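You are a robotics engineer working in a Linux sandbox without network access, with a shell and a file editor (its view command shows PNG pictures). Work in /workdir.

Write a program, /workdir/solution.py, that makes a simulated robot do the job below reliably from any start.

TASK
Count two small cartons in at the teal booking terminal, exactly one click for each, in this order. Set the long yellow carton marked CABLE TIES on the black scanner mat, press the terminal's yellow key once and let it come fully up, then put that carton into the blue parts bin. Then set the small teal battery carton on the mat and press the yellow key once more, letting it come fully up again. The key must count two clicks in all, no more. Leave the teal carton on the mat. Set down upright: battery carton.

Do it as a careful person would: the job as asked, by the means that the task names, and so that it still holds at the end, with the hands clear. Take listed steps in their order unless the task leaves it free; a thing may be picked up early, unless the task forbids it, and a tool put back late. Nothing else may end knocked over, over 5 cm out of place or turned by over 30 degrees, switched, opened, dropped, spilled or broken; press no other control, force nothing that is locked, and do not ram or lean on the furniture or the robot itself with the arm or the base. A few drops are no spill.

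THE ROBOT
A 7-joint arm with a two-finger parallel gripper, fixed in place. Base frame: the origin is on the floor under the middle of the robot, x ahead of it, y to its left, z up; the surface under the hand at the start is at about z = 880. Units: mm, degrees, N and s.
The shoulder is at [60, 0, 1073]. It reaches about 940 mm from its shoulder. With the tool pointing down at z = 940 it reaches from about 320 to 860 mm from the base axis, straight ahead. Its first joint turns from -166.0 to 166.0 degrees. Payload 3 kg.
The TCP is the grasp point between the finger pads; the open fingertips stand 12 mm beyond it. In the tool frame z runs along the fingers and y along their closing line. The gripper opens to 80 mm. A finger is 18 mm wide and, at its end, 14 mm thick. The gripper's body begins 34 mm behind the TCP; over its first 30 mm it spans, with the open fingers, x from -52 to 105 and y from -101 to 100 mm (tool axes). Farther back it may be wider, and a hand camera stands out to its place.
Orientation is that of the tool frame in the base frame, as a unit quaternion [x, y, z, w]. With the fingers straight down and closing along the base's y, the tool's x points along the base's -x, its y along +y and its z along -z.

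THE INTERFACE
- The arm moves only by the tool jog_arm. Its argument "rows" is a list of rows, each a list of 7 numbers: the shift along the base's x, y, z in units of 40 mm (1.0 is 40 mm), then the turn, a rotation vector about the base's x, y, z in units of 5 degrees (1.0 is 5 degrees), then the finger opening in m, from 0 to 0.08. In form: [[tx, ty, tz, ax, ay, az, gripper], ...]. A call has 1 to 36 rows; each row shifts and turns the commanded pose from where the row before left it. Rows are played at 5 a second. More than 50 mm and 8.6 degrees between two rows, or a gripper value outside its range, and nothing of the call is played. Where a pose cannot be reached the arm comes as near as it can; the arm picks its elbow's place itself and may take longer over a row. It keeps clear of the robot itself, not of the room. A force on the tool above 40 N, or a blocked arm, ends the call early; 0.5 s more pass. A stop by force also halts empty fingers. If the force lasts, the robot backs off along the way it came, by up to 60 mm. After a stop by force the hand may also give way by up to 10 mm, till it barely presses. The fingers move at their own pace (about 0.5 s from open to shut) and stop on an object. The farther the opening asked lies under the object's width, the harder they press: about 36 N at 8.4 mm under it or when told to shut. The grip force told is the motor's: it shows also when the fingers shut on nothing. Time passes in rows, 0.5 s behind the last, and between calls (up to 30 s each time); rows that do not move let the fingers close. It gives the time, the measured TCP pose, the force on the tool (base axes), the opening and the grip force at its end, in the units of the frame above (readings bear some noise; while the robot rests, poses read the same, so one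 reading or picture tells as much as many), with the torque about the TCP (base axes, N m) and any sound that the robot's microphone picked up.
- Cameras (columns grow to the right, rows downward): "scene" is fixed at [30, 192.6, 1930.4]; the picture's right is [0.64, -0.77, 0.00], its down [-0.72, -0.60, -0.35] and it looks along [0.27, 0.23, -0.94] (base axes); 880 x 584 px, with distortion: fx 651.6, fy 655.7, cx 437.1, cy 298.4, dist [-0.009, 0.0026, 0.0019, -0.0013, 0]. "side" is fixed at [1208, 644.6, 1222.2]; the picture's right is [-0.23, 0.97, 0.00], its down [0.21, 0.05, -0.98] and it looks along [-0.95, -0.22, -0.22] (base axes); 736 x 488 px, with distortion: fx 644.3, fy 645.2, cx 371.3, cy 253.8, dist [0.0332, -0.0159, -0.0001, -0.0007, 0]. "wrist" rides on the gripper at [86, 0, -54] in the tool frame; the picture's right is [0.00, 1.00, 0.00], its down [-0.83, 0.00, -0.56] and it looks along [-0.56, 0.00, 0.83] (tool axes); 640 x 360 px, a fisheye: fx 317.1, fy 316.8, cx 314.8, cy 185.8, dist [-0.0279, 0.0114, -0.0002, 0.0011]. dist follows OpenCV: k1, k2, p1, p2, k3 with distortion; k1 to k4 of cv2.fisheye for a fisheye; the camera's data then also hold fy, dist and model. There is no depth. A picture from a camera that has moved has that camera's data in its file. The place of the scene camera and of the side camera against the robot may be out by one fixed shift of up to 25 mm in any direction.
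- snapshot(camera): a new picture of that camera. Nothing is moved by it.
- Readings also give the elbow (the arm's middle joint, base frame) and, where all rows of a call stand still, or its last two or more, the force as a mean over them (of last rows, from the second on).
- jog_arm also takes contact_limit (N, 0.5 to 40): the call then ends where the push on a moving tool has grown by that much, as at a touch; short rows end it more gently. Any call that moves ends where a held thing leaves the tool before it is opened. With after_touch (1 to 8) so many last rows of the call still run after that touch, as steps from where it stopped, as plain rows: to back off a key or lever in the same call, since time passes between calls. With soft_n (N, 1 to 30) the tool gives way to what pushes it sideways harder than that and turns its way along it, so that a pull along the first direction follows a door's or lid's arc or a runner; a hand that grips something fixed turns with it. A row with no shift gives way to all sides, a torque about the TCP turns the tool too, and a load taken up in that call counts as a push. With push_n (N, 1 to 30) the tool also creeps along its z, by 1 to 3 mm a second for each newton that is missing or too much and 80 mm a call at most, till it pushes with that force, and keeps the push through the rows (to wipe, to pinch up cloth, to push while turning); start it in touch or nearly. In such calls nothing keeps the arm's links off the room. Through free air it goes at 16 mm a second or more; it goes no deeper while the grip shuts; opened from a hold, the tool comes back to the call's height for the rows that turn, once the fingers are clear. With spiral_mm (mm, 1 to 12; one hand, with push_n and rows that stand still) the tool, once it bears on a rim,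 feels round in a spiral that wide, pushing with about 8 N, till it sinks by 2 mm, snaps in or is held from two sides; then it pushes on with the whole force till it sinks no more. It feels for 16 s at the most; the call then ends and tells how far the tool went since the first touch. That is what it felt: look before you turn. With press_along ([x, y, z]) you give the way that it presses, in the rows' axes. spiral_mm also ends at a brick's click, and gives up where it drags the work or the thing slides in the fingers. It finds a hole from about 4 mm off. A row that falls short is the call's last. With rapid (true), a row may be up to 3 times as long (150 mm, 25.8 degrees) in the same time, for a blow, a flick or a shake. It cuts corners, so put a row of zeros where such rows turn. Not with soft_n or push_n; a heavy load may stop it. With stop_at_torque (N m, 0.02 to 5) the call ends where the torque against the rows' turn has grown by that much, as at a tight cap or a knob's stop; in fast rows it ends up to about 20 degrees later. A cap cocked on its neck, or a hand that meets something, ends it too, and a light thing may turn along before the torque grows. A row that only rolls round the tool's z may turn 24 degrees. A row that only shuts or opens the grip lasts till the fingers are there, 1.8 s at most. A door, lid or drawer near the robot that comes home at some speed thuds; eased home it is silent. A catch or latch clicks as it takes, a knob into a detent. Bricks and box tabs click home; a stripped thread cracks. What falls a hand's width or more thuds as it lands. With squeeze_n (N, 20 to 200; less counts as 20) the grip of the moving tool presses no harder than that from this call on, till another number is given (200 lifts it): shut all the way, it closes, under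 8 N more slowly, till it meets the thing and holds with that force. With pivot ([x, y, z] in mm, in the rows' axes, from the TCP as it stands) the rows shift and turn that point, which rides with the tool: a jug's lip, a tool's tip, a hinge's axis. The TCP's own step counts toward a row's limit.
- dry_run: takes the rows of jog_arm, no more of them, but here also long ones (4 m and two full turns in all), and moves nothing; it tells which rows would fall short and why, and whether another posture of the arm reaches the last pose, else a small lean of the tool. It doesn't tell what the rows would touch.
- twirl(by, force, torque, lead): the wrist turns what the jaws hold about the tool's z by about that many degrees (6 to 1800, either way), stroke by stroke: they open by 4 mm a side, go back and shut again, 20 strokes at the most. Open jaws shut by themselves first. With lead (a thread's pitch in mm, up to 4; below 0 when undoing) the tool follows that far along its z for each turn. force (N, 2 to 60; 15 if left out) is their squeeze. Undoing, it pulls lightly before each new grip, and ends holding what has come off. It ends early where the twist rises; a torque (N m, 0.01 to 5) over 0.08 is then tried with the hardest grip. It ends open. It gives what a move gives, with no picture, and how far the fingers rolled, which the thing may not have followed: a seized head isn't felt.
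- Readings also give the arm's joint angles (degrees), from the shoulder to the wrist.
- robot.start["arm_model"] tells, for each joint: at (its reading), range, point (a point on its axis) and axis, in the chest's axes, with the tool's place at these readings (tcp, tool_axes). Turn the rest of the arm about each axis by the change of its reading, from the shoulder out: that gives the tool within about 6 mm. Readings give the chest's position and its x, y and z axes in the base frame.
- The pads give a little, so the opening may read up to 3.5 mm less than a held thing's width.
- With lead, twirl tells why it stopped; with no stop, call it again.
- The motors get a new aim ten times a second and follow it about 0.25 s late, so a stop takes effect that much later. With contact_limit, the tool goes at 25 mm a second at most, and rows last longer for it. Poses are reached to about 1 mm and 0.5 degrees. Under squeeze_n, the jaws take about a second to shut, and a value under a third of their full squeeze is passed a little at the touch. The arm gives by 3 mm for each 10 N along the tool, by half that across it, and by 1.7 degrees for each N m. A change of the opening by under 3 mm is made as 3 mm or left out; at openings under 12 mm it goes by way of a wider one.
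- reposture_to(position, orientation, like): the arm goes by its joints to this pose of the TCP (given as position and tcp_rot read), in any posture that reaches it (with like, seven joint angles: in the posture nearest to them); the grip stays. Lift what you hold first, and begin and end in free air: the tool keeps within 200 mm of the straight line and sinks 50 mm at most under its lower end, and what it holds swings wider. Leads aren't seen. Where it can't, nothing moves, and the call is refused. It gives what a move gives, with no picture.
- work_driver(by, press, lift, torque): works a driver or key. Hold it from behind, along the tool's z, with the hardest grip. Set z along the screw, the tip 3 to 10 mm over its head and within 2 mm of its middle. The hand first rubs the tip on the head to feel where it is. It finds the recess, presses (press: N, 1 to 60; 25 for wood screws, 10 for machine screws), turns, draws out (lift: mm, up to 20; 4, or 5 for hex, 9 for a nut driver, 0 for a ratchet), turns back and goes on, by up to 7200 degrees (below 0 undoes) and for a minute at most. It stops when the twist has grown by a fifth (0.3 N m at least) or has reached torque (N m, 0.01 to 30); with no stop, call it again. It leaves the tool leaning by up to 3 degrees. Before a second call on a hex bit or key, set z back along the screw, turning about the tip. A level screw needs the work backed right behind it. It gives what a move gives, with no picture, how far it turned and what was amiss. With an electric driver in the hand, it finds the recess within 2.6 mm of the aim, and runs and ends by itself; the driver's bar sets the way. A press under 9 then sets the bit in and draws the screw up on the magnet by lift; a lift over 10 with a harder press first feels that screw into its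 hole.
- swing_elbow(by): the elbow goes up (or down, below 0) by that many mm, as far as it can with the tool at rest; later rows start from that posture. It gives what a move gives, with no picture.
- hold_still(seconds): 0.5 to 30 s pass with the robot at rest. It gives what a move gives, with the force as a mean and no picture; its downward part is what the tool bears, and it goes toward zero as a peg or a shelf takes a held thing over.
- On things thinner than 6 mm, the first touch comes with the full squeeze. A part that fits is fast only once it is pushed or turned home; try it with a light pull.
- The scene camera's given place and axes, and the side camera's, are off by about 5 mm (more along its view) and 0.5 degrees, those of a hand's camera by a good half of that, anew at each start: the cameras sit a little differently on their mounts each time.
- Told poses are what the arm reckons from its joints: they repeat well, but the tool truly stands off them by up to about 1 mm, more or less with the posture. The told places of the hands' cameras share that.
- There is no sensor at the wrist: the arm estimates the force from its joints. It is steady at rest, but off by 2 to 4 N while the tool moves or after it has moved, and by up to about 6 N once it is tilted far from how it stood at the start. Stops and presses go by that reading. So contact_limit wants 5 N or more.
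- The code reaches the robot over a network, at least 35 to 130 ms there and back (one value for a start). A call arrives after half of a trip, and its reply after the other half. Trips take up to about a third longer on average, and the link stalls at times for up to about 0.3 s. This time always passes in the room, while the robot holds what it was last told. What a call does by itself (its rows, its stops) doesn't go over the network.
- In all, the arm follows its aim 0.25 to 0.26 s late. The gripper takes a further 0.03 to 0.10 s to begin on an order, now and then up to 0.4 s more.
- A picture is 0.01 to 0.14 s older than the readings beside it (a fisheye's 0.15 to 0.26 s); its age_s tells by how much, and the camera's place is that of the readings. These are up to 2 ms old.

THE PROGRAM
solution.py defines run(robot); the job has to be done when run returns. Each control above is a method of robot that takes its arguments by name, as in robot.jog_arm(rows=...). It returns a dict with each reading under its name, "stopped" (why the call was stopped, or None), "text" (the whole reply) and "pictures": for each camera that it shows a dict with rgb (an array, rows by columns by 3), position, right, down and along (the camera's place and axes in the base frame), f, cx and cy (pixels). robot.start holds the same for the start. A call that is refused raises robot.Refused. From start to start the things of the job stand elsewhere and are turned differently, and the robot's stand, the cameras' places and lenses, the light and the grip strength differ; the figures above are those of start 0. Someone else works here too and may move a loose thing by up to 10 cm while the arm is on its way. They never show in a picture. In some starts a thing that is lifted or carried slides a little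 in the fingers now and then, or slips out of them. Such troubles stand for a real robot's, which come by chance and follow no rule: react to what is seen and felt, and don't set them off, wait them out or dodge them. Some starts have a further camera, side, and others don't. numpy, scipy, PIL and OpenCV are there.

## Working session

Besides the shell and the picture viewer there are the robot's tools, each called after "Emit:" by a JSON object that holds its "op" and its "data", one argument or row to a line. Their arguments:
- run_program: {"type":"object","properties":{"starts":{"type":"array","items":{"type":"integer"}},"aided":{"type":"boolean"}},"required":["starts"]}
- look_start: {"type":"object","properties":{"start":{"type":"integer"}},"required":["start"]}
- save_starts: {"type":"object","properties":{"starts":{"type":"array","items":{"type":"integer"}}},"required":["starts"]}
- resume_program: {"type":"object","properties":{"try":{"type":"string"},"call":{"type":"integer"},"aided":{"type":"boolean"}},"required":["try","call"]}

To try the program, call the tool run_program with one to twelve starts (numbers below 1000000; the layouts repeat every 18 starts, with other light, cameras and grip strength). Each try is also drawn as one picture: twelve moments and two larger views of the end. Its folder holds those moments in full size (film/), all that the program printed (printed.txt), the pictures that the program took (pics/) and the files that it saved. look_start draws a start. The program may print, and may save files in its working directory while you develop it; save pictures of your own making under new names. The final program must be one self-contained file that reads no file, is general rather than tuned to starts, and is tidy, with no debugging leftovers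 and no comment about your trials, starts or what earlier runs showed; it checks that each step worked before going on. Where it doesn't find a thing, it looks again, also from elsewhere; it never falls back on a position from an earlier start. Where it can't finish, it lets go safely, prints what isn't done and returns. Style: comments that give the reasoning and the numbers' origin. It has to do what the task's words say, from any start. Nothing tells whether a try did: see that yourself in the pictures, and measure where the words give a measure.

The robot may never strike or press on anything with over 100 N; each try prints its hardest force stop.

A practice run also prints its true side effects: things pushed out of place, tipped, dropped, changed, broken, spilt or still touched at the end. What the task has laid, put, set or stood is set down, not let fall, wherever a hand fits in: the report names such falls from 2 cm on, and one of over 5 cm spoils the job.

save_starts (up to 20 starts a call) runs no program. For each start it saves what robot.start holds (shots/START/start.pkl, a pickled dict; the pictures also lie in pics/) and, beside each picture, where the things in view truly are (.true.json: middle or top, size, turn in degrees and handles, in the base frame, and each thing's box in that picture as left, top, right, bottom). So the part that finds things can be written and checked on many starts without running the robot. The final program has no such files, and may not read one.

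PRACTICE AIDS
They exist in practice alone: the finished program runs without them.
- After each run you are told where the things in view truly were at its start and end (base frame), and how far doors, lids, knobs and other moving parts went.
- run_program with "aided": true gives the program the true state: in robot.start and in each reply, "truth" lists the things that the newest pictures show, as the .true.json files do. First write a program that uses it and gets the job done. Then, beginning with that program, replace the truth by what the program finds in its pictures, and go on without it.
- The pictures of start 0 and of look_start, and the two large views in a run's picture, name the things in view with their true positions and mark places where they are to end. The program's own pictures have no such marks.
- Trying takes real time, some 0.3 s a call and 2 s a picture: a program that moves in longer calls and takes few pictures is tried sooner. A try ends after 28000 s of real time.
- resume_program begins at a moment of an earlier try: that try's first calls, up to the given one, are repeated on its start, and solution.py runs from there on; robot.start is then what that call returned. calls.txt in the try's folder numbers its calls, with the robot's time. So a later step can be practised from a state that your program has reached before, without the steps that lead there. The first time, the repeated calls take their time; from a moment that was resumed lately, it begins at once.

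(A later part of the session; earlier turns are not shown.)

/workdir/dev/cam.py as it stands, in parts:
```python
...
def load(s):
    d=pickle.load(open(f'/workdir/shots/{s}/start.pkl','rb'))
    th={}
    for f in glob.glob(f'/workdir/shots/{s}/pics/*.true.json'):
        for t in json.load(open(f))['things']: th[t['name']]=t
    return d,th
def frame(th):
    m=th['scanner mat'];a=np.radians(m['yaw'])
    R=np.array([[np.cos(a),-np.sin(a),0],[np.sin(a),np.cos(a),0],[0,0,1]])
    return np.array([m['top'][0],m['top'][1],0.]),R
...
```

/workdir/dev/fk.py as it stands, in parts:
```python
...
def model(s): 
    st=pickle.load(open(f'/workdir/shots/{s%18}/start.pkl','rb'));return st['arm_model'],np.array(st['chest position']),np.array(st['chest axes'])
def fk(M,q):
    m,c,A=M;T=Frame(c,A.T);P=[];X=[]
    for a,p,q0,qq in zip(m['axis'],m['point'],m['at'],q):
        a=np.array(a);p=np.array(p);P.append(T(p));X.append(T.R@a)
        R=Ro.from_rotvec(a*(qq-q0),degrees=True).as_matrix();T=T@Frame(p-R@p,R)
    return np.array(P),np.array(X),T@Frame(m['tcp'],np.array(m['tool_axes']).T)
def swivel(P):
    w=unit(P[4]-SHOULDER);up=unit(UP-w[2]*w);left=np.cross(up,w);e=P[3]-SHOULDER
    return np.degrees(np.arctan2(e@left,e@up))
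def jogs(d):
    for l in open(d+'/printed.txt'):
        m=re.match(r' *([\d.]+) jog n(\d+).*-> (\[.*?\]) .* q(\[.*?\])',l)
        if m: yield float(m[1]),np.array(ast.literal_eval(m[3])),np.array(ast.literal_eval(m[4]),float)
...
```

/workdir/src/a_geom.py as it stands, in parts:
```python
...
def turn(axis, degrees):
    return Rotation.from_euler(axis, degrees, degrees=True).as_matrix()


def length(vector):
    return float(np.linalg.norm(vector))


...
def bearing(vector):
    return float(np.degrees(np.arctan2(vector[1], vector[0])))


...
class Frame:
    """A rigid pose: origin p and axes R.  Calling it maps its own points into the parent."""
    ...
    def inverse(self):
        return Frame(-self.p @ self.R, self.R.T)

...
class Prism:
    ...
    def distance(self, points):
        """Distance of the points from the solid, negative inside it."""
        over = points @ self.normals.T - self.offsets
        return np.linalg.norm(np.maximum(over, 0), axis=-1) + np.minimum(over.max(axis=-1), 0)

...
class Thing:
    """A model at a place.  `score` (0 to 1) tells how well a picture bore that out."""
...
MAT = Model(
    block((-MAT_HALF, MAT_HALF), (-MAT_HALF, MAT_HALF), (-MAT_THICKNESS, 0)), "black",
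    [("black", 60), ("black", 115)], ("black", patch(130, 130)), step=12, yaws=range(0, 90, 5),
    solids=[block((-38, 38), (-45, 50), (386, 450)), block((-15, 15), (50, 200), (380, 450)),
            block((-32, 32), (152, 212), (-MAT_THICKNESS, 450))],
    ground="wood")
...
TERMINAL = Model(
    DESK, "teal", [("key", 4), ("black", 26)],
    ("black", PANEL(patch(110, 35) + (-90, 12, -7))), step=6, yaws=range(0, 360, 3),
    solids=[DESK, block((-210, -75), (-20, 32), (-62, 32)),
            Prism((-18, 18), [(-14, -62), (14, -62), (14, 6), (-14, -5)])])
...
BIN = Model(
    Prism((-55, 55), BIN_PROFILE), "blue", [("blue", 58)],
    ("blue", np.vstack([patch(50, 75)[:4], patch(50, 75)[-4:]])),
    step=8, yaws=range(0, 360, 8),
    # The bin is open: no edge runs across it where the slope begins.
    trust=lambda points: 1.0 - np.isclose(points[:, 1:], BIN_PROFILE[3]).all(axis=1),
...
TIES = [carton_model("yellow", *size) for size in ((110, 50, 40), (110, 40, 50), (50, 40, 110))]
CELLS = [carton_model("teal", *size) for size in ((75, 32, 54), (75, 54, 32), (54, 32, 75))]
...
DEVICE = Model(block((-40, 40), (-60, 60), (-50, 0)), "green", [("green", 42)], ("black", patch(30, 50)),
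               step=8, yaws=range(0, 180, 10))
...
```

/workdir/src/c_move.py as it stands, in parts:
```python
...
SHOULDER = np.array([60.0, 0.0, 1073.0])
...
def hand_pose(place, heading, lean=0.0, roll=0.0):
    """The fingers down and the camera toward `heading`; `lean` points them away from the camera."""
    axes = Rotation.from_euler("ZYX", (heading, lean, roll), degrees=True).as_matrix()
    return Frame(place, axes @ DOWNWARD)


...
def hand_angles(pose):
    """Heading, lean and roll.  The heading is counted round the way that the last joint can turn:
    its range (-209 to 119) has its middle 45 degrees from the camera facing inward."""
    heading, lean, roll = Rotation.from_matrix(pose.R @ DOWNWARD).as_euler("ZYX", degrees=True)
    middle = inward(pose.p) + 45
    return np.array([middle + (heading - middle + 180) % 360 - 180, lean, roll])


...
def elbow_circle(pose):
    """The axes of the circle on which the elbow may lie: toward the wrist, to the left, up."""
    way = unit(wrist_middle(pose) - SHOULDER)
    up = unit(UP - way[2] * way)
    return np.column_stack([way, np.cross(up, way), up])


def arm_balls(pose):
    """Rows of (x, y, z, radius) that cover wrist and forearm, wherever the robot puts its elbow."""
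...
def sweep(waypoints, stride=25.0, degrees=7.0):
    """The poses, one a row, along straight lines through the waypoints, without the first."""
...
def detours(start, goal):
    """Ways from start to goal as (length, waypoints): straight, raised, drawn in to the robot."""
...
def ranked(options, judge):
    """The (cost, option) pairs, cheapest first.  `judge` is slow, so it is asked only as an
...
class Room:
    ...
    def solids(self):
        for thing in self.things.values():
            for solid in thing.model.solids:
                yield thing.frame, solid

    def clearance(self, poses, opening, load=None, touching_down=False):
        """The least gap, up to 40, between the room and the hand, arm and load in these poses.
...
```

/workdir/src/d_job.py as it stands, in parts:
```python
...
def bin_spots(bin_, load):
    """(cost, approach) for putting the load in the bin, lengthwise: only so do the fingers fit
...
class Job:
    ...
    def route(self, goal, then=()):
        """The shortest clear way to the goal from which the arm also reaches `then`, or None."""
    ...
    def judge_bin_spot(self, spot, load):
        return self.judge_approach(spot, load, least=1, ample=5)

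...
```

Emit:
{"op": "run_program", "data": {
  "starts": [0,4,5,8,9,10],
  "aided": true
}}

```text
start 0: the program ran to its end; ended at 175 s after 139 calls; force stops 0; side effects: none; picture: runs/018_start0/film.png
truly, at the start (base frame, mm): cable tie box middle [135.0, 452.0, 900.0], turned 47.0 degrees; scanner mat top [420.0, 578.0, 884.0], turned 0.0 degrees; booking terminal scan key middle [190.0, 660.0, 938.0], slid to -0.0 (shut 0.0, open 3.0); parts bin middle [700.0, 540.0, 920.0], turned 180.0 degrees; battery box middle [372.0, 278.0, 907.0], turned -177.0 degrees; tagged direct box middle [0.0, 378.0, 905.0], turned 0.0 degrees; booking terminal power switch middle [0.0, 667.0, 955.0], turned to 50.0 degrees (shut 0.0, open 50.0); tagged network switch middle [-230.0, 398.0, 895.0], turned 5.0 degrees; booking terminal mode dial middle [90.0, 662.0, 947.0], turned to 0.0 degrees (shut 0.0, open 100.0)
truly, at the end (base frame, mm): cable tie box middle [701.0, 530.0, 933.0], turned 90.0 degrees; scanner mat top [420.0, 578.0, 884.0], turned 0.0 degrees; booking terminal scan key middle [190.0, 660.0, 938.0], slid to -0.0 (shut 0.0, open 3.0); parts bin middle [700.0, 540.0, 920.0], turned 180.0 degrees; battery box middle [362.0, 528.0, 911.0], turned -120.0 degrees; tagged direct box middle [0.0, 378.0, 905.0], turned 0.0 degrees; booking terminal mode dial middle [90.0, 662.0, 947.0], turned to 0.0 degrees (shut 0.0, open 100.0); booking terminal power switch middle [0.0, 667.0, 955.0], turned to 50.0 degrees (shut 0.0, open 50.0)
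truly, parts that move: booking terminal scan key slides from 0 (shut) to 3 (open) mm: -0 at the start, -0 to 2.1 on the way, -0 at the end; booking terminal power switch turns from 0 (shut) to 50 (open) degrees: 50 at the start, 50 to 50 on the way, 50 at the end; booking terminal mode dial turns from 0 (shut) to 100 (open) degrees: 0 at the start, 0 to 0 on the way, 0 at the end
 0.0, 0.0] TRUE [362.0, 528.0, 911.0] y-120.0 t0
Both cartons are counted in.
                                                                                                                        
                                                                                                                        
                                                                                                                        
                                                                                                                        
                                                                                                                        
                                                                                                                        
                                                                                                                        
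                                                                                                                        
                                                                                                                        
                                                                                                                        
                                                                                                                        
                                                                                                                        
                                                                                                                        
                                                                                                                        
                                                                                                                        
                                                                                                                        
                                                                                                                        
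                                                                                                                        
                                                                                                                        
                                                                                                                        
.

start 4: the program ran to its end; ended at 169 s after 131 calls; force stops 0; side effects: none; picture: runs/018_start4/film.png
truly, at the start (base frame, mm): cable tie box middle [130.0, 409.0, 900.0], turned 114.0 degrees; scanner mat top [320.0, 628.0, 884.0], turned 0.0 degrees; booking terminal scan key middle [90.0, 710.0, 938.0], slid to -0.0 (shut 0.0, open 3.0); parts bin middle [600.0, 590.0, 920.0], turned 180.0 degrees; battery box middle [359.0, 348.0, 907.0], turned 88.0 degrees
truly, at the end (base frame, mm): cable tie box middle [598.0, 588.0, 933.0], turned 89.0 degrees; scanner mat top [320.0, 628.0, 884.0], turned 0.0 degrees; booking terminal scan key middle [90.0, 710.0, 938.0], slid to -0.0 (shut 0.0, open 3.0); parts bin middle [600.0, 590.0, 920.0], turned 180.0 degrees; battery box middle [381.0, 578.0, 911.0], turned 30.0 degrees; tagged direct box middle [-100.0, 428.0, 905.0], turned 0.0 degrees; booking terminal mode dial middle [-10.0, 712.0, 947.0], turned to 0.0 degrees (shut 0.0, open 100.0)
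truly, parts that move: booking terminal scan key slides from 0 (shut) to 3 (open) mm: -0 at the start, -0 to 2.9 on the way, -0 at the end; booking terminal mode dial turns from 0 (shut) to 100 (open) degrees: 0 at the start, 0 to 0 on the way, 0 at the end; booking terminal power switch turns from 0 (shut) to 50 (open) degrees: 50 at the start, 50 to 50 on the way, 50 at the end
4, 0.0, 0.0] TRUE [381.0, 578.0, 911.0] y30.0 t0
Both cartons are counted in.
                                                                                                                        
                                                                                                                        
                                                                                                                        
                                                                                                                        
                                                                                                                        
                                                                                                                        
                                                                                                                        
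                                                                                                                        
                                                                                                                        
                                                                                                                        
                                                                                                                        
                                                                                                                        
                                                                                                                        
                                                                                                                        
                                                                                                                        
                                                                                                                        
                                                                                                                        
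                                                                                                                        
                                                                                                                        
                                                                                                                        
.

start 5: the program ran to its end; ended at 158 s after 134 calls; force stops 0; side effects: none; picture: runs/018_start5/film.png
truly, at the start (base frame, mm): cable tie box middle [215.0, 438.0, 900.0], turned 26.0 degrees; scanner mat top [270.0, 678.0, 884.0], turned 0.0 degrees; booking terminal scan key middle [40.0, 760.0, 938.0], slid to -0.0 (shut 0.0, open 3.0); parts bin middle [550.0, 640.0, 920.0], turned 180.0 degrees; battery box middle [57.0, 540.0, 907.0], turned -56.0 degrees; marker pen middle [480.0, 438.0, 889.0], turned 70.0 degrees
truly, at the end (base frame, mm): cable tie box middle [549.0, 627.0, 933.0], turned 90.0 degrees; scanner mat top [270.0, 678.0, 884.0], turned 0.0 degrees; booking terminal scan key middle [40.0, 760.0, 938.0], slid to -0.0 (shut 0.0, open 3.0); parts bin middle [550.0, 640.0, 920.0], turned 180.0 degrees; battery box middle [211.0, 628.0, 911.0], turned -105.0 degrees; tagged direct box middle [-150.0, 478.0, 905.0], turned 0.0 degrees
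truly, parts that move: booking terminal scan key slides from 0 (shut) to 3 (open) mm: -0 at the start, -0 to 2.1 on the way, -0 at the end; booking terminal mode dial turns from 0 (shut) to 100 (open) degrees: 0 at the start, 0 to 0 on the way, 0 at the end; booking terminal power switch turns from 0 (shut) to 50 (open) degrees: 50 at the start, 50 to 50 on the way, 50 at the end
 0.0, 0.0] TRUE [211.0, 628.0, 911.0] y-105.0 t0
Both cartons are counted in.
                                                                                                                        
                                                                                                                        
                                                                                                                        
                                                                                                                        
                                                                                                                        
                                                                                                                        
                                                                                                                        
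                                                                                                                        
                                                                                                                        
                                                                                                                        
                                                                                                                        
                                                                                                                        
                                                                                                                        
                                                                                                                        
                                                                                                                        
                                                                                                                        
                                                                                                                        
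                                                                                                                        
                                                                                                                        
                                                                                                                        
.

start 8: the program ran to its end; ended at 547 s after 251 calls; force stops 0; side effects: none; picture: runs/018_start8/film.png
truly, at the start (base frame, mm): cable tie box middle [108.0, 437.0, 900.0], turned -17.0 degrees; scanner mat top [370.0, 578.0, 884.0], turned 0.0 degrees; booking terminal scan key middle [140.0, 660.0, 938.0], slid to -0.0 (shut 0.0, open 3.0); parts bin middle [650.0, 540.0, 920.0], turned 180.0 degrees; battery box middle [410.0, 309.0, 907.0], turned 70.0 degrees; marker pen middle [580.0, 338.0, 889.0], turned 70.0 degrees
truly, at the end (base frame, mm): cable tie box middle [370.0, 513.0, 904.0], turned -120.0 degrees; scanner mat top [370.0, 578.0, 884.0], turned 0.0 degrees; booking terminal scan key middle [140.0, 660.0, 938.0], slid to -0.0 (shut 0.0, open 3.0); parts bin middle [650.0, 540.0, 920.0], turned 180.0 degrees; battery box middle [410.0, 309.0, 907.0], turned 70.0 degrees; tagged direct box middle [-50.0, 378.0, 905.0], turned 0.0 degrees; booking terminal mode dial middle [40.0, 662.0, 947.0], turned to 0.0 degrees (shut 0.0, open 100.0); booking terminal power switch middle [-50.0, 667.0, 955.0], turned to 50.0 degrees (shut 0.0, open 50.0)
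truly, parts that move: booking terminal scan key slides from 0 (shut) to 3 (open) mm: -0 at the start, -0 to 1.8 on the way, -0 at the end; booking terminal mode dial turns from 0 (shut) to 100 (open) degrees: 0 at the start, 0 to 0 on the way, 0 at the end; booking terminal power switch turns from 0 (shut) to 50 (open) degrees: 50 at the start, 50 to 50 on the way, 50 at the end
 battery carton on the mat; count the battery carton in; take the hand clear.
                                                                                                                        
                                                                                                                        
                                                                                                                        
                                                                                                                        
                                                                                                                        
                                                                                                                        
                                                                                                                        
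                                                                                                                        
                                                                                                                        
                                                                                                                        
                                                                                                                        
                                                                                                                        
                                                                                                                        
                                                                                                                        
                                                                                                                        
                                                                                                                        
                                                                                                                        
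                                                                                                                        
                                                                                                                        
                                                                                                                        
.

start 9: the program ran to its end; ended at 164 s after 136 calls; force stops 0; side effects: none; picture: runs/018_start9/film.png
truly, at the start (base frame, mm): cable tie box middle [431.0, 195.0, 900.0], turned 56.0 degrees; scanner mat top [741.0, 147.0, 884.0], turned -45.0 degrees; booking terminal scan key middle [636.0, 368.0, 938.0], slid to -0.0 (shut 0.0, open 3.0); parts bin middle [912.0, -78.0, 920.0], turned 135.0 degrees; battery box middle [655.0, -38.0, 907.0], turned -111.0 degrees; tagged direct box middle [303.0, 303.0, 905.0], turned -45.0 degrees; booking terminal mode dial middle [567.0, 440.0, 947.0], turned to 0.0 degrees (shut 0.0, open 100.0); booking terminal power switch middle [507.0, 507.0, 955.0], turned to 50.0 degrees (shut 0.0, open 50.0); tagged network switch middle [154.0, 479.0, 895.0], turned -40.0 degrees
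truly, at the end (base frame, mm): cable tie box middle [912.0, -76.0, 933.0], turned 45.0 degrees; scanner mat top [741.0, 147.0, 884.0], turned -45.0 degrees; booking terminal scan key middle [636.0, 368.0, 938.0], slid to -0.0 (shut 0.0, open 3.0); parts bin middle [912.0, -78.0, 920.0], turned 135.0 degrees; battery box middle [697.0, 101.0, 911.0], turned -165.0 degrees; tagged direct box middle [303.0, 303.0, 905.0], turned -45.0 degrees; booking terminal mode dial middle [567.0, 440.0, 947.0], turned to 0.0 degrees (shut 0.0, open 100.0); booking terminal power switch middle [507.0, 507.0, 955.0], turned to 50.0 degrees (shut 0.0, open 50.0)
truly, parts that move: booking terminal scan key slides from 0 (shut) to 3 (open) mm: -0 at the start, -0 to 2.4 on the way, -0 at the end; booking terminal mode dial turns from 0 (shut) to 100 (open) degrees: 0 at the start, 0 to 0 on the way, 0 at the end; booking terminal power switch turns from 0 (shut) to 50 (open) degrees: 50 at the start, 50 to 50 on the way, 50 at the end
 0.0, 0.0] TRUE [697.0, 101.0, 911.0] y-165.0 t0
Both cartons are counted in.
                                                                                                                        
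                                                                                                                        
                                                                                                                        
                                                                                                                        
                                                                                                                        
                                                                                                                        
                                                                                                                        
                                                                                                                        
                                                                                                                        
                                                                                                                        
                                                                                                                        
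                                                                                                                        
                                                                                                                        
                                                                                                                        
                                                                                                                        
                                                                                                                        
                                                                                                                        
                                                                                                                        
                                                                                                                        
                                                                                                                        
.

start 10: the program ran to its end; ended at 159 s after 128 calls; force stops 0; side effects: none; picture: runs/018_start10/film.png
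truly, at the start (base frame, mm): cable tie box middle [73.0, 466.0, 900.0], turned -58.0 degrees; scanner mat top [370.0, 628.0, 884.0], turned 0.0 degrees; booking terminal scan key middle [140.0, 710.0, 938.0], slid to -0.0 (shut 0.0, open 3.0); parts bin middle [650.0, 590.0, 920.0], turned 180.0 degrees; battery box middle [214.0, 329.0, 907.0], turned 19.0 degrees; marker pen middle [580.0, 388.0, 889.0], turned 70.0 degrees
truly, at the end (base frame, mm): cable tie box middle [649.0, 579.0, 933.0], turned -91.0 degrees; scanner mat top [370.0, 628.0, 884.0], turned 0.0 degrees; booking terminal scan key middle [140.0, 710.0, 938.0], slid to -0.0 (shut 0.0, open 3.0); parts bin middle [650.0, 590.0, 920.0], turned 180.0 degrees; battery box middle [431.0, 563.0, 911.0], turned 60.0 degrees; tagged direct box middle [-50.0, 428.0, 905.0], turned 0.0 degrees; booking terminal mode dial middle [40.0, 712.0, 947.0], turned to 0.0 degrees (shut 0.0, open 100.0)
truly, parts that move: booking terminal scan key slides from 0 (shut) to 3 (open) mm: -0 at the start, -0 to 2.8 on the way, -0 at the end; booking terminal mode dial turns from 0 (shut) to 100 (open) degrees: 0 at the start, 0 to 0 on the way, 0 at the end; booking terminal power switch turns from 0 (shut) to 50 (open) degrees: 50 at the start, 50 to 50 on the way, 50 at the end
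0, 0.0, 0.0] TRUE [431.0, 563.0, 911.0] y60.0 t0
Both cartons are counted in.
                                                                                                                        
                                                                                                                        
                                                                                                                        
                                                                                                                        
                                                                                                                        
                                                                                                                        
                                                                                                                        
                                                                                                                        
                                                                                                                        
                                                                                                                        
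                                                                                                                        
                                                                                                                        
                                                                                                                        
                                                                                                                        
                                                                                                                        
                                                                                                                        
                                                                                                                        
                                                                                                                        
                                                                                                                        
                                                                                                                        
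.
```

```bash
cd /workdir/dev && python3 dg.py 18 | cut -c1-900; grep -h elbow ../runs/018_*/printed.txt | tr '\n' ';' | cut -c1-1500
```

```text
== 018_start0
     14.8 survey mount [0.8, -0.9, -4.1] [0.1, -0.1, 0.0] mat [421.3, 578.3, 884.0] [-0.1, 0.0, 0.0] term [190.0, 657.0, 942.0] [-0.2, 0.0, 0.0] scene [ 9.7 -3.1  0. ]
   Hindered: the CABLE TIES carton is not where it was.
   Both cartons are counted in.
   sounds ['64.5:click', '168.8:click']
   find4:t s.98 e1/0 | confi5:t s.95 e3/0 | take_6:t s.73 e1/0 | check8:t s.71 e1/0 | find9:t s.98 e1/-0 | find12:b s.87 e1/0 | find13:t s.97 e1/-0 | confi14:t s.07 e77/0 | find14:t s.83 e2/-2 | find15:b s.88 e1/0 | find16:t s.96 e1/-0 | confi17:t s1 e1/-0 | take_18:t s.97 e0/-0 | check20:t s.98 e0/0 | check20:b s.49 e1/-0 | find22:c s.96 e1/-0 | confi23:c s.98 e2/-0 | take_24:c s.77 e1/-0 | check26:c s.75 e1/0 | find27:c s.96 e1/0 | find30:c s.95 e2/-0
== 018_start4
     14.0 survey mount [4.2, -0.7, -8.0] [0.2, -0.1, 0.3] mat [321.3, 629.3, 884.0] [-0.2, 0.0, 0.0] term [90.1, 709.3, 942.0] [-0.3, 0.0, 0.0] scene [-11.2   7.2   0. ]
   Both cartons are counted in.
   sounds ['67.5:click', '162.8:click']
   find4:t s.97 e1/-1 | confi5:t s.97 e1/-1 | take_6:t s.67 e1/0 | check8:t s.72 e0/-0 | find9:t s.75 e2/-0 | find12:b s.98 e1/-0 | find13:t s.80 e3/0 | confi14:t s.85 e3/-0 | take_15:t s.67 e2/0 | check17:t s.72 e2/0 | check17:b s.60 e2/-1 | find19:c s.97 e1/0 | confi20:c s.98 e2/0 | take_21:c s.57 e3/0 | check23:c s.68 e1/-0 | find24:c s.97 e2/-1 | find27:c s.86 e2/-1
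== 018_start5
     14.2 survey mount [2.3, 1.5, -6.7] [-0.3, -0.1, 0.2] mat [269.5, 678.0, 884.0] [0.3, 0.0, 0.0] term [38.1, 755.7, 942.0] [0.5, 0.0, 0.0] scene [ 3.7 10.4  0. ]
   Hindered: the CABLE TIES carton is not where it was.
   Both cartons are counted in.
   sounds ['65.2:click', '152.0:click']
   find4:t s.98 e1/0 | confi5:t s.00 e78/-1 | find5:t s.83 e14/1 | find6:t s.97 e1/1 | confi7:t s.99 e2/1 | take_8:t s.68 e1/1 | check10:t s.66 e1/0 | find11:t s.96 e1/-0 | find14:b s.66 e0/0 | find15:t s.97 e1/-0 | confi16:t s.90 e2/-0 | take_17:t s.86 e1/-0 | check19:t s.83 e1/0 | check19:b s.68 e2/0 | find21:c s.96 e1/0 | confi22:c s.98 e1/0 | take_23:c s.77 e1/0 | check25:c s.77 e1/0 | find26:c s.99 e1/1 | find29:c s.96 e1/1
== 018_start8
     13.1 survey mount [-4.7, 0.8, 3.5] [0.4, -0.1, 0.2] mat [369.9, 578.5, 884.0] [0.1, 0.0, 0.0] term [139.1, 656.3, 942.0] [-0.0, 0.0, 0.0] scene [3.5 0.8 0. ]
   Hindered: no clear way into the bin.
   Hindered: no clear way into the bin.
   Hindered: no clear way into the bin.
   Hindered: no clear way into the bin.
   Hindered: no clear way into the bin.
   Hindered: no clear way into the bin.
   Hindered: no clear way into the bin.
   Hindered: no clear way into the bin.
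   Given up: 8 tries have failed.  Not done: put the CABLE TIES carton into the bin; set the battery carton on the mat; count the battery carton in; take the hand clear.
   sounds ['65.5:click']
   find3:b s.96 e2/1 | find4:t s1 e1/0 | confi5:t s1 e1/1 | take_6:t s.69 e1/-0 | check8:t s.68 e1/0 | find9:t s1 e0/-0 | find12:b s.84 e1/0 | find13:t s1 e1/-0 | confi14:t s.97 e1/-0 | take_15:t s.78 e1/-0 | check18:t s.78 e1/0 | find19:t s.97 e1/0 | find20:b s.83 e1/0 | find21:t s.97 e1/0 | confi22:t s.97 e2/0 | take_23:t s.78 e1/0 | check26:t s.78 e1/0 | find27:t s.97 e1/-0 | find28:b s.83 e1/1 | find29:t s.97 e0/-0 | confi30:t s.97 e1/-0 | take_31:t s.79 e0/-0 | check34:t s.79 e1/-0 | find35:t s.97 e1/-0 | find36:b s.81 e1/0 | find37:t s.97 e1/0 | confi38:t s.97 e1/-0 | take_39:t s.77 e0/-0 | check42:t s.78 e0/0 | find43:t s.97 e1/0 | find44:b s.82 e1/0 | find45:t s.97 e2/0 | confi46:t s.97 e2/0 | take_47:t s.78 e0/0 | check50:t s.78 e1/0 | find51:t s.97 e1/0 | find52:b s.83 e2/0 | find53:t s.97 e1/0 | confi54:t s.97 e1/-0 | take_55:t s.78 e1/0 | check58:t s.68 e0/0 | find59:t s.97 e
== 018_start9
     12.8 survey mount [4.6, -1.8, -5.6] [0.0, -0.3, -0.3] mat [740.7, 146.8, 884.0] [-45.0, 0.0, 0.0] term [632.5, 365.2, 942.0] [-44.9, 0.0, 0.0] scene [-0.6 -6.9  0. ]
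   Both cartons are counted in.
   sounds ['67.8:click', '157.7:click']
   find4:t s.97 e1/0 | confi5:t s.97 e1/-0 | take_6:t s.72 e0/-0 | check8:t s.72 e0/0 | find9:t s1 e1/0 | find12:b s.74 e1/0 | find13:t s1 e1/0 | confi14:t s1 e1/0 | take_15:t s1 e0/0 | check17:t s1 e0/0 | check17:b s.54 e2/-0 | find19:c s.97 e1/0 | confi20:c s1 e1/0 | take_21:c s.75 e0/0 | check23:c s.75 e2/1 | find24:c s1 e1/0 | find27:c s.92 e1/-1
== 018_start10
     13.6 survey mount [3.3, 1.4, -5.0] [-0.5, -0.0, 0.1] mat [370.3, 628.4, 884.0] [0.3, 0.0, 0.0] term [138.3, 705.9, 942.0] [0.1, 0.0, 0.0] scene [-15.1 -14.1   0. ]
   Both cartons are counted in.
   sounds ['64.3:click', '152.8:click']
   find4:t s.97 e1/0 | confi5:t s.99 e2/0 | take_6:t s.75 e1/0 | check8:t s.77 e1/0 | find9:t s.90 e3/0 | find12:b s.90 e1/0 | find13:t s.97 e1/0 | confi14:t s.98 e1/0 | take_15:t s.90 e0/0 | check17:t s.88 e0/-0 | check17:b s.63 e1/-0 | find19:c s.96 e1/0 | confi20:c s.98 e2/0 | take_21:c s.76 e1/-0 | check23:c s.75 e1/0 | find24:c s.97 e2/0 | find27:c s.90 e2/-1
   6.3 elbow -16->-7 tcp moved 0.2;  74.7 elbow 22->16 tcp moved 0.4;  74.1 elbow 20->16 tcp moved 0.3;  78.4 elbow 40->26 tcp moved 1.0;  74.9 elbow 17->17 tcp moved 0.4;  20.2 elbow -18->-10 tcp moved 0.3;  77.9 elbow 29->19 tcp moved 1.3;
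```

```bash
cd /workdir/dev && awk '$1>=60 && $1<=175 || !/^ *[0-9]/' ../runs/018_start8/printed.txt | grep -v '^ *$' | cut -c1-200 | head -70
```

```text
  60.7 jog n1  -> [139.9, 651.4, 952.9] err0.8 F[-1.2, 0.1, 1.9] w0.0 g16.6 q[86, 19, -3, 118, 8, 22, -14]  
  61.5 jog n1  -> [140.0, 651.4, 953.0] err0.7 F[-1.3, 0.1, 2.0] w0.0 g16.0 q[86, 19, -3, 118, 8, 22, -14]  
  62.3 jog n1  -> [140.4, 652.6, 952.5] err1.1 F[-1.9, -1.7, 1.0] w0.0 g15.8 q[86, 20, -2, 118, 8, 22, -14]  
  63.1 jog n1  -> [140.4, 652.7, 952.1] err0.2 F[-1.6, -0.9, 1.8] w0.0 g15.7 q[86, 20, -2, 118, 8, 22, -14]  
  63.9 jog n1  -> [140.0, 652.6, 951.6] err0.5 F[-1.3, -0.5, 2.7] w0.0 g16.2 q[86, 20, -2, 118, 8, 22, -14]  
  64.7 jog n1  -> [140.0, 652.6, 951.3] err0.3 F[-1.3, -0.3, 2.9] w0.0 g16.0 q[86, 20, -2, 118, 8, 22, -14]  
  65.5 jog n1  -> [140.1, 652.7, 950.7] err0.2 F[0.7, -1.7, 2.7] w0.0 g16.2 q[86, 20, -2, 118, 8, 22, -13] click 
  66.3 jog n1  -> [140.0, 652.8, 950.6] err0.5 F[-0.4, -0.5, 3.1] w0.0 g16.3 q[86, 20, -2, 118, 8, 22, -14]  
  67.7 jog n4  -> [138.5, 629.5, 1013.1] err1.6 F[-0.8, 0.7, -0.1] w0.0 g16.3 q[85, 10, -2, 121, 6, 28, -13]  
  67.7 choose to look from: [612.0, 446.0, 1073.0] [247.0, 24.0, 0.0] tw-29 sp577
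  73.4 jog n24  -> [611.8, 445.0, 1073.6] err1.2 F[0.3, 0.9, -0.4] w0.0 g16.0 q[58, 20, -24, 99, 29, 45, -48]  
  73.4 find fish #12 ('bin', 0) s0.84 [650.4, 541.0, 960.0] [0.3, 0.0, 0.0] TRUE [650.0, 540.0, 920.0] y180.0 t0
  75.1 jog n1 {'squeeze_n': 20} -> [611.9, 445.1, 1073.7] err0.2 F[0.3, 1.0, -0.2] w79.9 g0.0 q[58, 20, -24, 99, 29, 45, -48]  
  75.1 choose to look from: [344.0, 483.0, 1005.0] [240.0, 24.0, 0.0] tw-0 sp405
  78.9 jog n15  -> [343.9, 483.8, 1005.0] err0.6 F[-1.4, -0.8, -1.0] w79.9 g0.1 q[69, -1, -10, 139, 0, 18, 0]  
  78.9 find fish #13 ('ties', 0) s1.00 [369.5, 528.3, 924.0] [59.8, 0.0, 0.0] TRUE [370.0, 528.0, 904.0] y-120.0 t0
  78.9 choose to grip the CABLE TIES carton: [369.0, 528.0, 919.0] [240.0, 5.0, 0.0] tw-0 sp508
  82.3 jog n4  -> [369.7, 527.6, 957.5] err0.9 F[-0.7, 0.4, 1.5] w79.9 g0.0 q[72, 16, -13, 116, 5, 43, -4]  
  82.3   confirm #14 ('ties', 0) s0.97 [370.1, 528.9, 924.0] [59.8, 0.0, 0.0] TRUE [370.0, 528.0, 904.0] y-120.0 t0 gap 0.9
  84.5 jog n3 {'contact_limit': 7} -> [370.0, 529.1, 919.3] err0.4 F[-1.3, -0.5, 1.9] w79.9 g0.0 q[71, 20, -12, 117, 6, 38, -4]  
  86.8 jog n1 {'squeeze_n': 20} -> [370.0, 529.2, 919.1] err0.2 F[-1.7, -1.2, 3.1] w49.3 g18.5 q[71, 20, -12, 117, 6, 38, -4]  
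  86.8   take_over #15 ('ties', 0) s0.78 [369.6, 528.5, 924.0] [59.5, 0.0, -0.1] TRUE [369.0, 528.0, 904.0] y-120.0 t0 gap 0.6
  86.8 take_over load [0.4, -0.0, -5.0] [-180.0, -5.2, -180.0]
  88.1 jog n3  -> [370.1, 529.3, 951.5] err0.4 F[-0.4, 0.4, -1.9] w49.3 g18.9 q[71, 17, -12, 116, 5, 42, -3]  
  88.1 find radi #16 ('cells', 0) s0.81 [408.7, 301.6, 934.0] [69.7, 0.0, 0.0] TRUE [410.0, 309.0, 907.0] y70.0 t0
  88.1 find radi #16 ('bin', 0) s0.62 [655.0, 534.2, 960.0] [-1.1, 0.0, 0.0] TRUE [650.0, 540.0, 920.0] y180.0 t0
Hindered: no clear way into the bin.
  88.1 find radi #17 ('cells', 0) s0.81 [408.7, 301.5, 934.0] [69.7, 0.0, 0.0] TRUE [410.0, 309.0, 907.0] y70.0 t0
  88.1 find radi #17 ('bin', 0) s0.62 [655.0, 534.2, 960.0] [-1.2, 0.0, 0.0] TRUE [650.0, 540.0, 920.0] y180.0 t0
  88.1 choose onto the mat: [370.0, 514.0, 919.0] [240.0, 5.0, 0.0] tw-1 sp496
 121.2 jog n2  -> [370.4, 514.9, 951.5] err0.8 F[-0.9, 1.6, 0.5] w49.3 g18.6 q[71, 15, -12, 119, 5, 41, -4]  
 121.2 check_load False #18 ('ties', 0) s0.78 [370.2, 514.5, 956.4] [60.0, 0.6, -0.1] TRUE [370.0, 514.0, 936.0] y-120.0 t0 as kept [370.0, 514.2, 956.4] [60.0, -0.0, -0.1]
 125.2 jog n14 {'contact_limit': 7} -> [370.0, 513.9, 919.0] err5.9 F[-1.1, 0.3, 2.6] w49.3 g18.6 q[70, 18, -11, 120, 6, 37, -6]  stopped in row 12: the force on the tool changed by as much as was ask
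 126.2 jog n1 {'squeeze_n': 20} -> [370.0, 513.9, 919.0] err0.0 F[-0.7, 0.7, 2.1] w70.2 g0.0 q[70, 18, -11, 120, 6, 37, -6]  
 127.4 jog n3  -> [370.1, 514.1, 956.0] err0.2 F[-1.2, 0.6, -0.2] w70.2 g0.2 q[70, 15, -11, 119, 5, 41, -5]  
 127.4 choose to look from: [352.0, 484.0, 1014.0] [239.0, 12.0, 0.0] tw0 sp454
 128.9 jog n4  -> [352.0, 483.0, 1014.4] err0.8 F[-1.3, 1.0, -0.2] w70.2 g0.1 q[70, 2, -12, 129, 1, 38, -1]  
 128.9 find fish #19 ('ties', 0) s0.97 [369.3, 513.6, 924.0] [-119.5, 0.0, 0.0] TRUE [370.0, 513.0, 904.0] y-120.0 t0
 128.9 choose to look from: [611.0, 446.0, 1073.0] [247.0, 24.0, 0.0] tw-29 sp576
 133.3 jog n14  -> [609.9, 446.5, 1072.8] err1.4 F[-1.6, -0.6, 0.6] w70.2 g0.1 q[57, 20, -22, 100, 28, 43, -47]  
 133.3 find fish #20 ('bin', 0) s0.83 [650.4, 540.8, 960.0] [0.2, 0.0, 0.0] TRUE [650.0, 540.0, 920.0] y180.0 t0
 134.8 jog n1 {'squeeze_n': 20} -> [610.0, 446.4, 1072.6] err0.2 F[-2.1, -0.6, -0.5] w79.9 g0.1 q[57, 20, -22, 100, 28, 43, -47]  
 134.8 choose to look from: [352.0, 484.0, 1014.0] [241.0, 12.0, 0.0] tw-2 sp454
 138.4 jog n14  -> [352.6, 484.1, 1013.7] err0.7 F[-0.3, 0.8, 0.9] w79.9 g0.1 q[68, 2, -9, 129, 1, 37, -3]  
 138.4 find fish #21 ('ties', 0) s0.97 [369.1, 513.6, 924.0] [60.5, 0.0, 0.0] TRUE [370.0, 513.0, 904.0] y-120.0 t0
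 138.4 choose to grip the CABLE TIES carton: [369.0, 514.0, 919.0] [241.0, 5.0, 0.0] tw-2 sp496
 141.6 jog n4  -> [369.5, 513.7, 958.8] err0.9 F[-2.4, 0.7, 1.4] w79.9 g0.1 q[72, 14, -13, 119, 5, 42, -5]  
 141.6   confirm #22 ('ties', 0) s0.97 [369.2, 514.4, 924.0] [60.4, 0.0, 0.0] TRUE [370.0, 513.0, 904.0] y-120.0 t0 gap 0.8
 143.9 jog n3 {'contact_limit': 7} -> [369.4, 514.0, 918.2] err0.9 F[-1.4, 1.0, 2.2] w79.9 g0.0 q[70, 18, -12, 120, 6, 37, -6]  
 145.9 jog n1 {'squeeze_n': 20} -> [369.3, 513.9, 918.3] err0.2 F[-2.0, 0.9, 1.7] w49.3 g19.1 q[70, 18, -12, 120, 6, 37, -6]  
 145.9   take_over #23 ('ties', 0) s0.78 [368.5, 512.4, 924.0] [60.3, 0.0, 0.1] TRUE [369.0, 512.0, 904.0] y-120.0 t0 gap 2.1
 145.9 take_over load [1.2, -0.0, -5.8] [-180.0, -5.0, -180.0]
 147.2 jog n3  -> [369.1, 514.0, 950.2] err0.2 F[-1.9, 0.2, -0.5] w49.3 g18.7 q[70, 15, -12, 119, 5, 41, -5]  
 147.2 find radi #24 ('cells', 2) s0.69 [396.5, 297.6, 955.0] [69.4, 0.0, 0.0] TRUE [410.0, 309.0, 907.0] y70.0 t0
 147.2 find radi #24 ('bin', 0) s0.62 [655.0, 534.3, 960.0] [-1.2, 0.0, 0.0] TRUE [650.0, 540.0, 920.0] y180.0 t0
Hindered: no clear way into the bin.
 147.2 find radi #25 ('cells', 2) s0.69 [396.5, 297.6, 955.0] [-110.6, 0.0, 0.0] TRUE [410.0, 309.0, 907.0] y70.0 t0
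 147.2 find radi #25 ('bin', 0) s0.62 [655.0, 534.3, 960.0] [-1.1, 0.0, 0.0] TRUE [650.0, 540.0, 920.0] y180.0 t0
 147.2 choose onto the mat: [371.0, 515.0, 918.0] [240.0, 5.0, 0.0] tw-1 sp498
Hindered: no clear way into the bin.
Hindered: no clear way into the bin.
Hindered: no clear way into the bin.
Hindered: no clear way into the bin.
Hindered: no clear way into the bin.
Hindered: no clear way into the bin.
Given up: 8 tries have failed.  Not done: put the CABLE TIES carton into the bin; set the battery carton on the mat; count the battery carton in; take the hand clear.
.
```

```bash
cd /workdir/dev && python3 -c "
import json;d=json.load(open([f for f in __import__('glob').glob('../shots/8/pics/*scene.true.json')][0]));print(json.dumps(d)[:1500])"; nproc; cat > t8.py <<'E'
from fk import *
import time
class FR:
    start=dict(position=[370.1,529.3,951.5],tcp_rot=[0,1,0,0],opening=49.3,wrist_force=[0,0,0],elbow=[0,0,0])
    class Refused(Exception):pass
J=Job(FR());A=J.arm;A.can_follow=lambda w:True
Z=lambda p,y:Frame(p,turn('z',y))
J.things.update(mat=Thing(MAT,Z((369.9,578.5,884),.1)),terminal=Thing(TERMINAL,Z((139,656,942),0)),bin=Thing(BIN,Z((650.4,541,960),.3)),cells=Thing(CELLS[0],Z((408.7,301.6,934),70)),device=Thing(DEVICE,Z((-50,378,930),0)))
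A.pose=hand_pose((370.1,529.3,951.5),240,5);A.load=Thing(TIES[0],Frame((0.4,0,-5),Rotation.from_euler('ZYX',(-180,-5.2,-180),degrees=True).as_matrix()));J.held='ties'
for c,s in itertools.islice(ranked(bin_spots(J.things['bin'],A.load),lambda s:J.judge_bin_spot(s,A.load)),4):
    t=time.time();print(round(c,1),s.hover.p.round(),hand_angles(s.hover).round(),J.room.clearance([s.hover],49,A.load),J.route(s.hover),time.time()-t)
print(J.room.clearance([A.pose],49,A.load))
R=sorted(((round(J.room.clearance(sweep(w,stride=12),49,A.load),1),round(max(map(overreach,sweep(w,stride=12)))),[x.p.round().tolist() for x in w]) for l,w in detours(A.pose,s.hover)),reverse=True)
for r in R[:6]:print(r)
E
python3 t8.py
```

```text
{"time_s": 0.0, "things": [{"name": "cable tie box", "centre": [108.0, 437.0, 900.0], "size": [110.0, 50.0, 40.0], "yaw": -17.0, "tilt": 0, "foot_top_z": [880.0, 920.0], "box": [444, 421, 507, 525]}, {"name": "scanner mat", "top": [370.0, 578.0, 884.0], "size": [280.0, 280.0], "yaw": 0.0}, {"name": "booking terminal scan key", "centre": [140.0, 660.0, 938.0], "handles": [[140.0, 658.0, 942.0]], "moves": "slides", "axis": [0.0, 0.35, -0.94], "now": -0.0, "shut_open": [0.0, 3.0], "box": [281, 529, 304, 555]}, {"name": "parts bin", "centre": [650.0, 540.0, 920.0], "size": [110.0, 160.0, 80.0], "yaw": 180.0, "tilt": 0, "foot_top_z": [880.0, 961.0], "box": [141, 85, 285, 204]}, {"name": "battery box", "centre": [410.0, 309.0, 907.0], "size": [75.0, 32.0, 54.0], "yaw": 70.0, "tilt": 0, "foot_top_z": [880.0, 934.0], "box": [413, 201, 473, 247]}, {"name": "marker pen", "centre": [580.0, 338.0, 889.0], "size": [135.0, 20.0, 18.0], "yaw": 70.0, "tilt": 0, "foot_top_z": [880.0, 898.0], "box": [319, 132, 415, 157]}]}
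2
8.9 [ 650.  541. 1005.] [270.   5.   0.] 23.393553547160003 None 2.1894423961639404
10.4 [ 650.  531. 1005.] [270.   5.   0.] 14.976270589587756 None 2.2557895183563232
12.0 [ 650.  541. 1005.] [270.   5.   0.] 23.393553547160003 None 2.2103030681610107
13.5 [ 650.  531. 1005.] [270.   5.   0.] 14.976270589587756 None 2.314114809036255
16.254369059210717
(np.float64(1.8), 0, [[370.0, 529.0, 952.0], [370.0, 529.0, 966.0], [487.0, 384.0, 1005.0], [650.0, 531.0, 1005.0]])
(np.float64(1.8), 0, [[370.0, 529.0, 952.0], [370.0, 529.0, 952.0], [576.0, 464.0, 1005.0], [650.0, 531.0, 1005.0]])
(np.float64(1.8), 0, [[370.0, 529.0, 952.0], [370.0, 529.0, 952.0], [487.0, 384.0, 1005.0], [650.0, 531.0, 1005.0]])
(np.float64(1.8), 0, [[370.0, 529.0, 952.0], [320.0, 443.0, 1005.0], [576.0, 464.0, 1005.0], [650.0, 531.0, 1005.0]])
(np.float64(1.8), 0, [[370.0, 529.0, 952.0], [320.0, 443.0, 1005.0], [487.0, 384.0, 1005.0], [650.0, 531.0, 1005.0]])
(np.float64(1.8), 0, [[370.0, 529.0, 952.0], [320.0, 443.0, 1002.0], [576.0, 464.0, 1005.0], [650.0, 531.0, 1005.0]])
```

```bash
cd /workdir/dev && cat >> t8.py <<'E'
w=[A.pose,hand_pose((320,443,1005),240,5),hand_pose((576,464,1005),270,5),s.hover]
for p in sweep(w,stride=25):
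    B=arm_balls(p);d=MAT.solids[0].distance(J.things['mat'].frame.inverse()(B[:,:3]))-B[:,3];k=d.argmin()
    print(p.p.round(),round(J.room.clearance([p],49,A.load),1),round(d[k]),divmod(k-5,7),B[k].round())
E
sed -i 's/,4):/,1):/' t8.py; python3 t8.py | tail -22
```

```text
(np.float64(-1.4), 0, [[370.0, 529.0, 952.0], [320.0, 443.0, 982.0], [577.0, 473.0, 1005.0], [650.0, 541.0, 1005.0]])
[360. 512. 962.] 24.0 24 (np.int64(-1), np.int64(4)) [ 350.  495. 1193.   62.]
[350. 495. 973.] 24.7 25 (np.int64(-1), np.int64(4)) [ 340.  477. 1204.   62.]
[340. 478. 984.] 29.9 30 (np.int64(-1), np.int64(4)) [ 330.  460. 1215.   62.]
[330. 460. 994.] 39.8 40 (np.int64(-1), np.int64(4)) [ 320.  443. 1225.   62.]
[ 320.  443. 1005.] 40 53 (np.int64(-1), np.int64(4)) [ 310.  425. 1236.   62.]
[ 343.  445. 1005.] 40 50 (np.int64(-1), np.int64(4)) [ 334.  427. 1236.   62.]
[ 367.  447. 1005.] 40 48 (np.int64(-1), np.int64(4)) [ 358.  428. 1236.   62.]
[ 390.  449. 1005.] 34.0 34 (np.int64(4), np.int64(1)) [ 278.  487. 1212.   58.]
[ 413.  451. 1005.] 19.2 19 (np.int64(4), np.int64(1)) [ 303.  490. 1213.   58.]
[ 436.  453. 1005.] 11.2 11 (np.int64(4), np.int64(1)) [ 328.  494. 1214.   58.]
[ 460.  454. 1005.] 9.1 9 (np.int64(4), np.int64(1)) [ 352.  496. 1214.   58.]
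[ 483.  456. 1005.] 7.3 7 (np.int64(4), np.int64(1)) [ 377.  499. 1215.   58.]
[ 506.  458. 1005.] 4.9 5 (np.int64(4), np.int64(2)) [ 338.  490. 1243.   46.]
[ 529.  460. 1005.] 4.0 4 (np.int64(4), np.int64(2)) [ 361.  492. 1242.   46.]
[ 553.  462. 1005.] 3.8 4 (np.int64(4), np.int64(2)) [ 384.  493. 1241.   46.]
[ 576.  464. 1005.] 4.3 4 (np.int64(4), np.int64(2)) [ 408.  493. 1240.   46.]
[ 591.  479. 1005.] 0.9 1 (np.int64(4), np.int64(2)) [ 420.  502. 1237.   46.]
[ 606.  495. 1005.] 3.2 3 (np.int64(4), np.int64(2)) [ 433.  510. 1235.   46.]
[ 621.  510. 1005.] 9.9 11 (np.int64(4), np.int64(2)) [ 445.  517. 1231.   46.]
[ 636.  526. 1005.] 11.6 16 (np.int64(4), np.int64(3)) [ 403.  474. 1236.   52.]
[ 650.  541. 1005.] 23.4 30 (np.int64(4), np.int64(3)) [ 420.  468. 1222.   52.]
```

```bash
cd /workdir/dev && cat > sw.py <<'E'
from fk import *
for d in sorted(sum([glob.glob(f'/workdir/runs/{int(n):03d}_*') for n in sys.argv[1:]],[])):
    M=model(int(d.split('start')[-1]));o=[];lp=np.zeros(3)
    for t,p,q in jogs(d):
        if length(p-lp)>60 and t<200:
            lp=p;P,X,T=fk(M,q);e=(P[3]-SHOULDER)@elbow_circle(T);o.append(f"{bearing(p-SHOULDER):.0f}:{swivel(P):.0f}°/{e[1]:.0f}")
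    print(d[-12:],' '.join(o))
E
python3 sw.py 16 17 18
```

```text
/016_start16 78:-21°/-92 56:21°/73 74:32°/126 80:19°/74 81:20°/80 64:34°/111 64:24°/103 84:23°/92 84:24°/91 47:38°/64 64:21°/102 64:22°/110 47:27°/25 42:25°/59 53:37°/141 51:38°/145 59:32°/99 59:24°/96 84:21°/82 84:22°/83 78:-34°/-149
/016_start17 76:8°/37 53:2°/7 70:2°/6 83:1°/6 80:2°/7 60:1°/2 60:0°/1 80:-6°/-21 80:-6°/-20 45:4°/10 60:-0°/-2 60:-1°/-2 44:-16°/-11 60:-0°/-0 60:-0°/-0 45:2°/7 60:-0°/-1 60:0°/2 44:-16°/-12 39:-19°/-38 74:-1°/-3 73:-5°/-26 64:-12°/-44 64:-7°/-30 80:-16°/-61 80:-17°/-63 80:-16°/-61 76:22°/99
s/016_start3 27:-7°/-33 2:6°/26 21:1°/1 23:-15°/-76 20:-11°/-59 10:16°/68 10:4°/24 32:6°/33 32:8°/42 -5:24°/52 9:4°/24 10:7°/48 -5:24°/53 4:12°/53 5:9°/53 -6:12°/17 -11:15°/35 1:-9°/-46 0:-3°/-14 14:9°/43 9:12°/51 9:4°/19 32:4°/21 32:4°/27 27:-11°/-50
s/016_start6 75:5°/25 53:3°/10 70:3°/10 74:-4°/-22 73:-2°/-11 60:10°/32 60:6°/29 80:4°/17 80:5°/22 45:15°/42 59:5°/22 60:-1°/11 44:6°/11 39:3°/15 60:0°/1 60:2°/10 56:8°/20 60:3°/13 60:3°/12 80:-1°/-2 80:-2°/-4 75:-1°/-4
s/017_start0 73:-17°/-77 48:10°/42 67:0°/-2 82:-13°/-68 80:-5°/-28 72:8°/43 72:-4°/-21 78:-12°/-60 77:-2°/-8 58:25°/92 58:10°/55 78:9°/48 79:11°/60 40:31°/78 58:10°/54 58:18°/85 40:22°/27 36:21°/24 43:-16°/-82 42:-10°/-55 60:10°/48 60:0°/-0 78:5°/25 79:6°/36 73:-14°/-63
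s/017_start2 71:18°/82 48:-1°/-3 67:0°/-2 83:0°/0 82:-4°/-21 58:-8°/-31 58:-3°/-16 78:-7°/-33 79:-9°/-45 40:-9°/-23 58:-5°/-24 58:-8°/-41 40:-7°/-20 51:-5°/-25 51:-8°/-35 40:-22°/-24 36:-18°/-23 31:-1°/-5 32:-3°/-14 62:-12°/-50 63:-3°/-14 78:-10°/-46 79:-13°/-62 71:25°/110
s/018_start0 73:-17°/-77 44:3°/17 67:0°/-2 82:-3°/-18 80:-1°/-7 56:10°/43 56:2°/10 78:3°/15 79:3°/21 37:19°/47 55:1°/7 56:4°/20 37:7°/31 63:1°/1 63:2°/9 40:1°/4 36:2°/5 43:-3°/-13 42:-2°/-9 60:-0°/-2 60:-0°/-1 78:-3°/-13 79:-4°/-16 73:7°/33
/018_start10 77:0°/-0 50:3°/16 73:0°/-1 88:-2°/-8 88:-0°/-2 62:9°/38 62:2°/13 83:3°/16 83:4°/19 43:18°/43 62:1°/8 62:6°/28 44:7°/11 41:9°/17 66:-1°/-7 65:-1°/-4 57:3°/12 57:1°/5 83:-2°/-9 83:-3°/-13 83:-3°/-10 77:4°/17
s/018_start4 81:-6°/-29 54:1°/9 78:-0°/-3 79:-13°/-68 80:-8°/-42 66:18°/78 66:7°/35 87:10°/47 88:12°/59 87:10°/47 46:33°/30 66:1°/5 66:9°/38 47:16°/19 44:10°/30 48:-6°/-29 50:-2°/-13 60:6°/27 61:1°/6 88:1°/3 88:0°/2 81:-5°/-21
s/018_start5 86:0°/0 60:3°/16 83:1°/-0 71:-3°/-16 71:-1°/-5 65:-3°/-14 60:0°/2 72:6°/24 71:2°/10 92:1°/3 92:2°/7 52:14°/18 71:3°/15 71:5°/22 52:12°/15 49:9°/27 90:0°/1 90:-1°/-4 77:4°/18 77:1°/5 92:1°/3 92:1°/2 86:-4°/-16
s/018_start8 77:10°/47 47:-1°/-0 72:2°/5 82:-0°/-2 84:-0°/-0 60:5°/24 60:-0°/-1 83:-0°/1 83:1°/7 39:8°/39 60:-0°/-1 60:4°/17 59:0°/2 39:8°/36 59:0°/2 59:3°/16 59:0°/2 39:8°/36 59:0°/2
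s/018_start9 27:-9°/-43 -2:6°/32 21:2°/5 27:-19°/-97 28:-6°/-33 10:16°/65 10:4°/24 32:5°/29 32:7°/40 -8:26°/46 9:2°/13 10:3°/25 -5:0°/5 -11:3°/13 -5:1°/5 -4:1°/6 14:2°/11 9:3°/14 9:1°/5 32:-1°/-4 32:-2°/-7 27:2°/8
```

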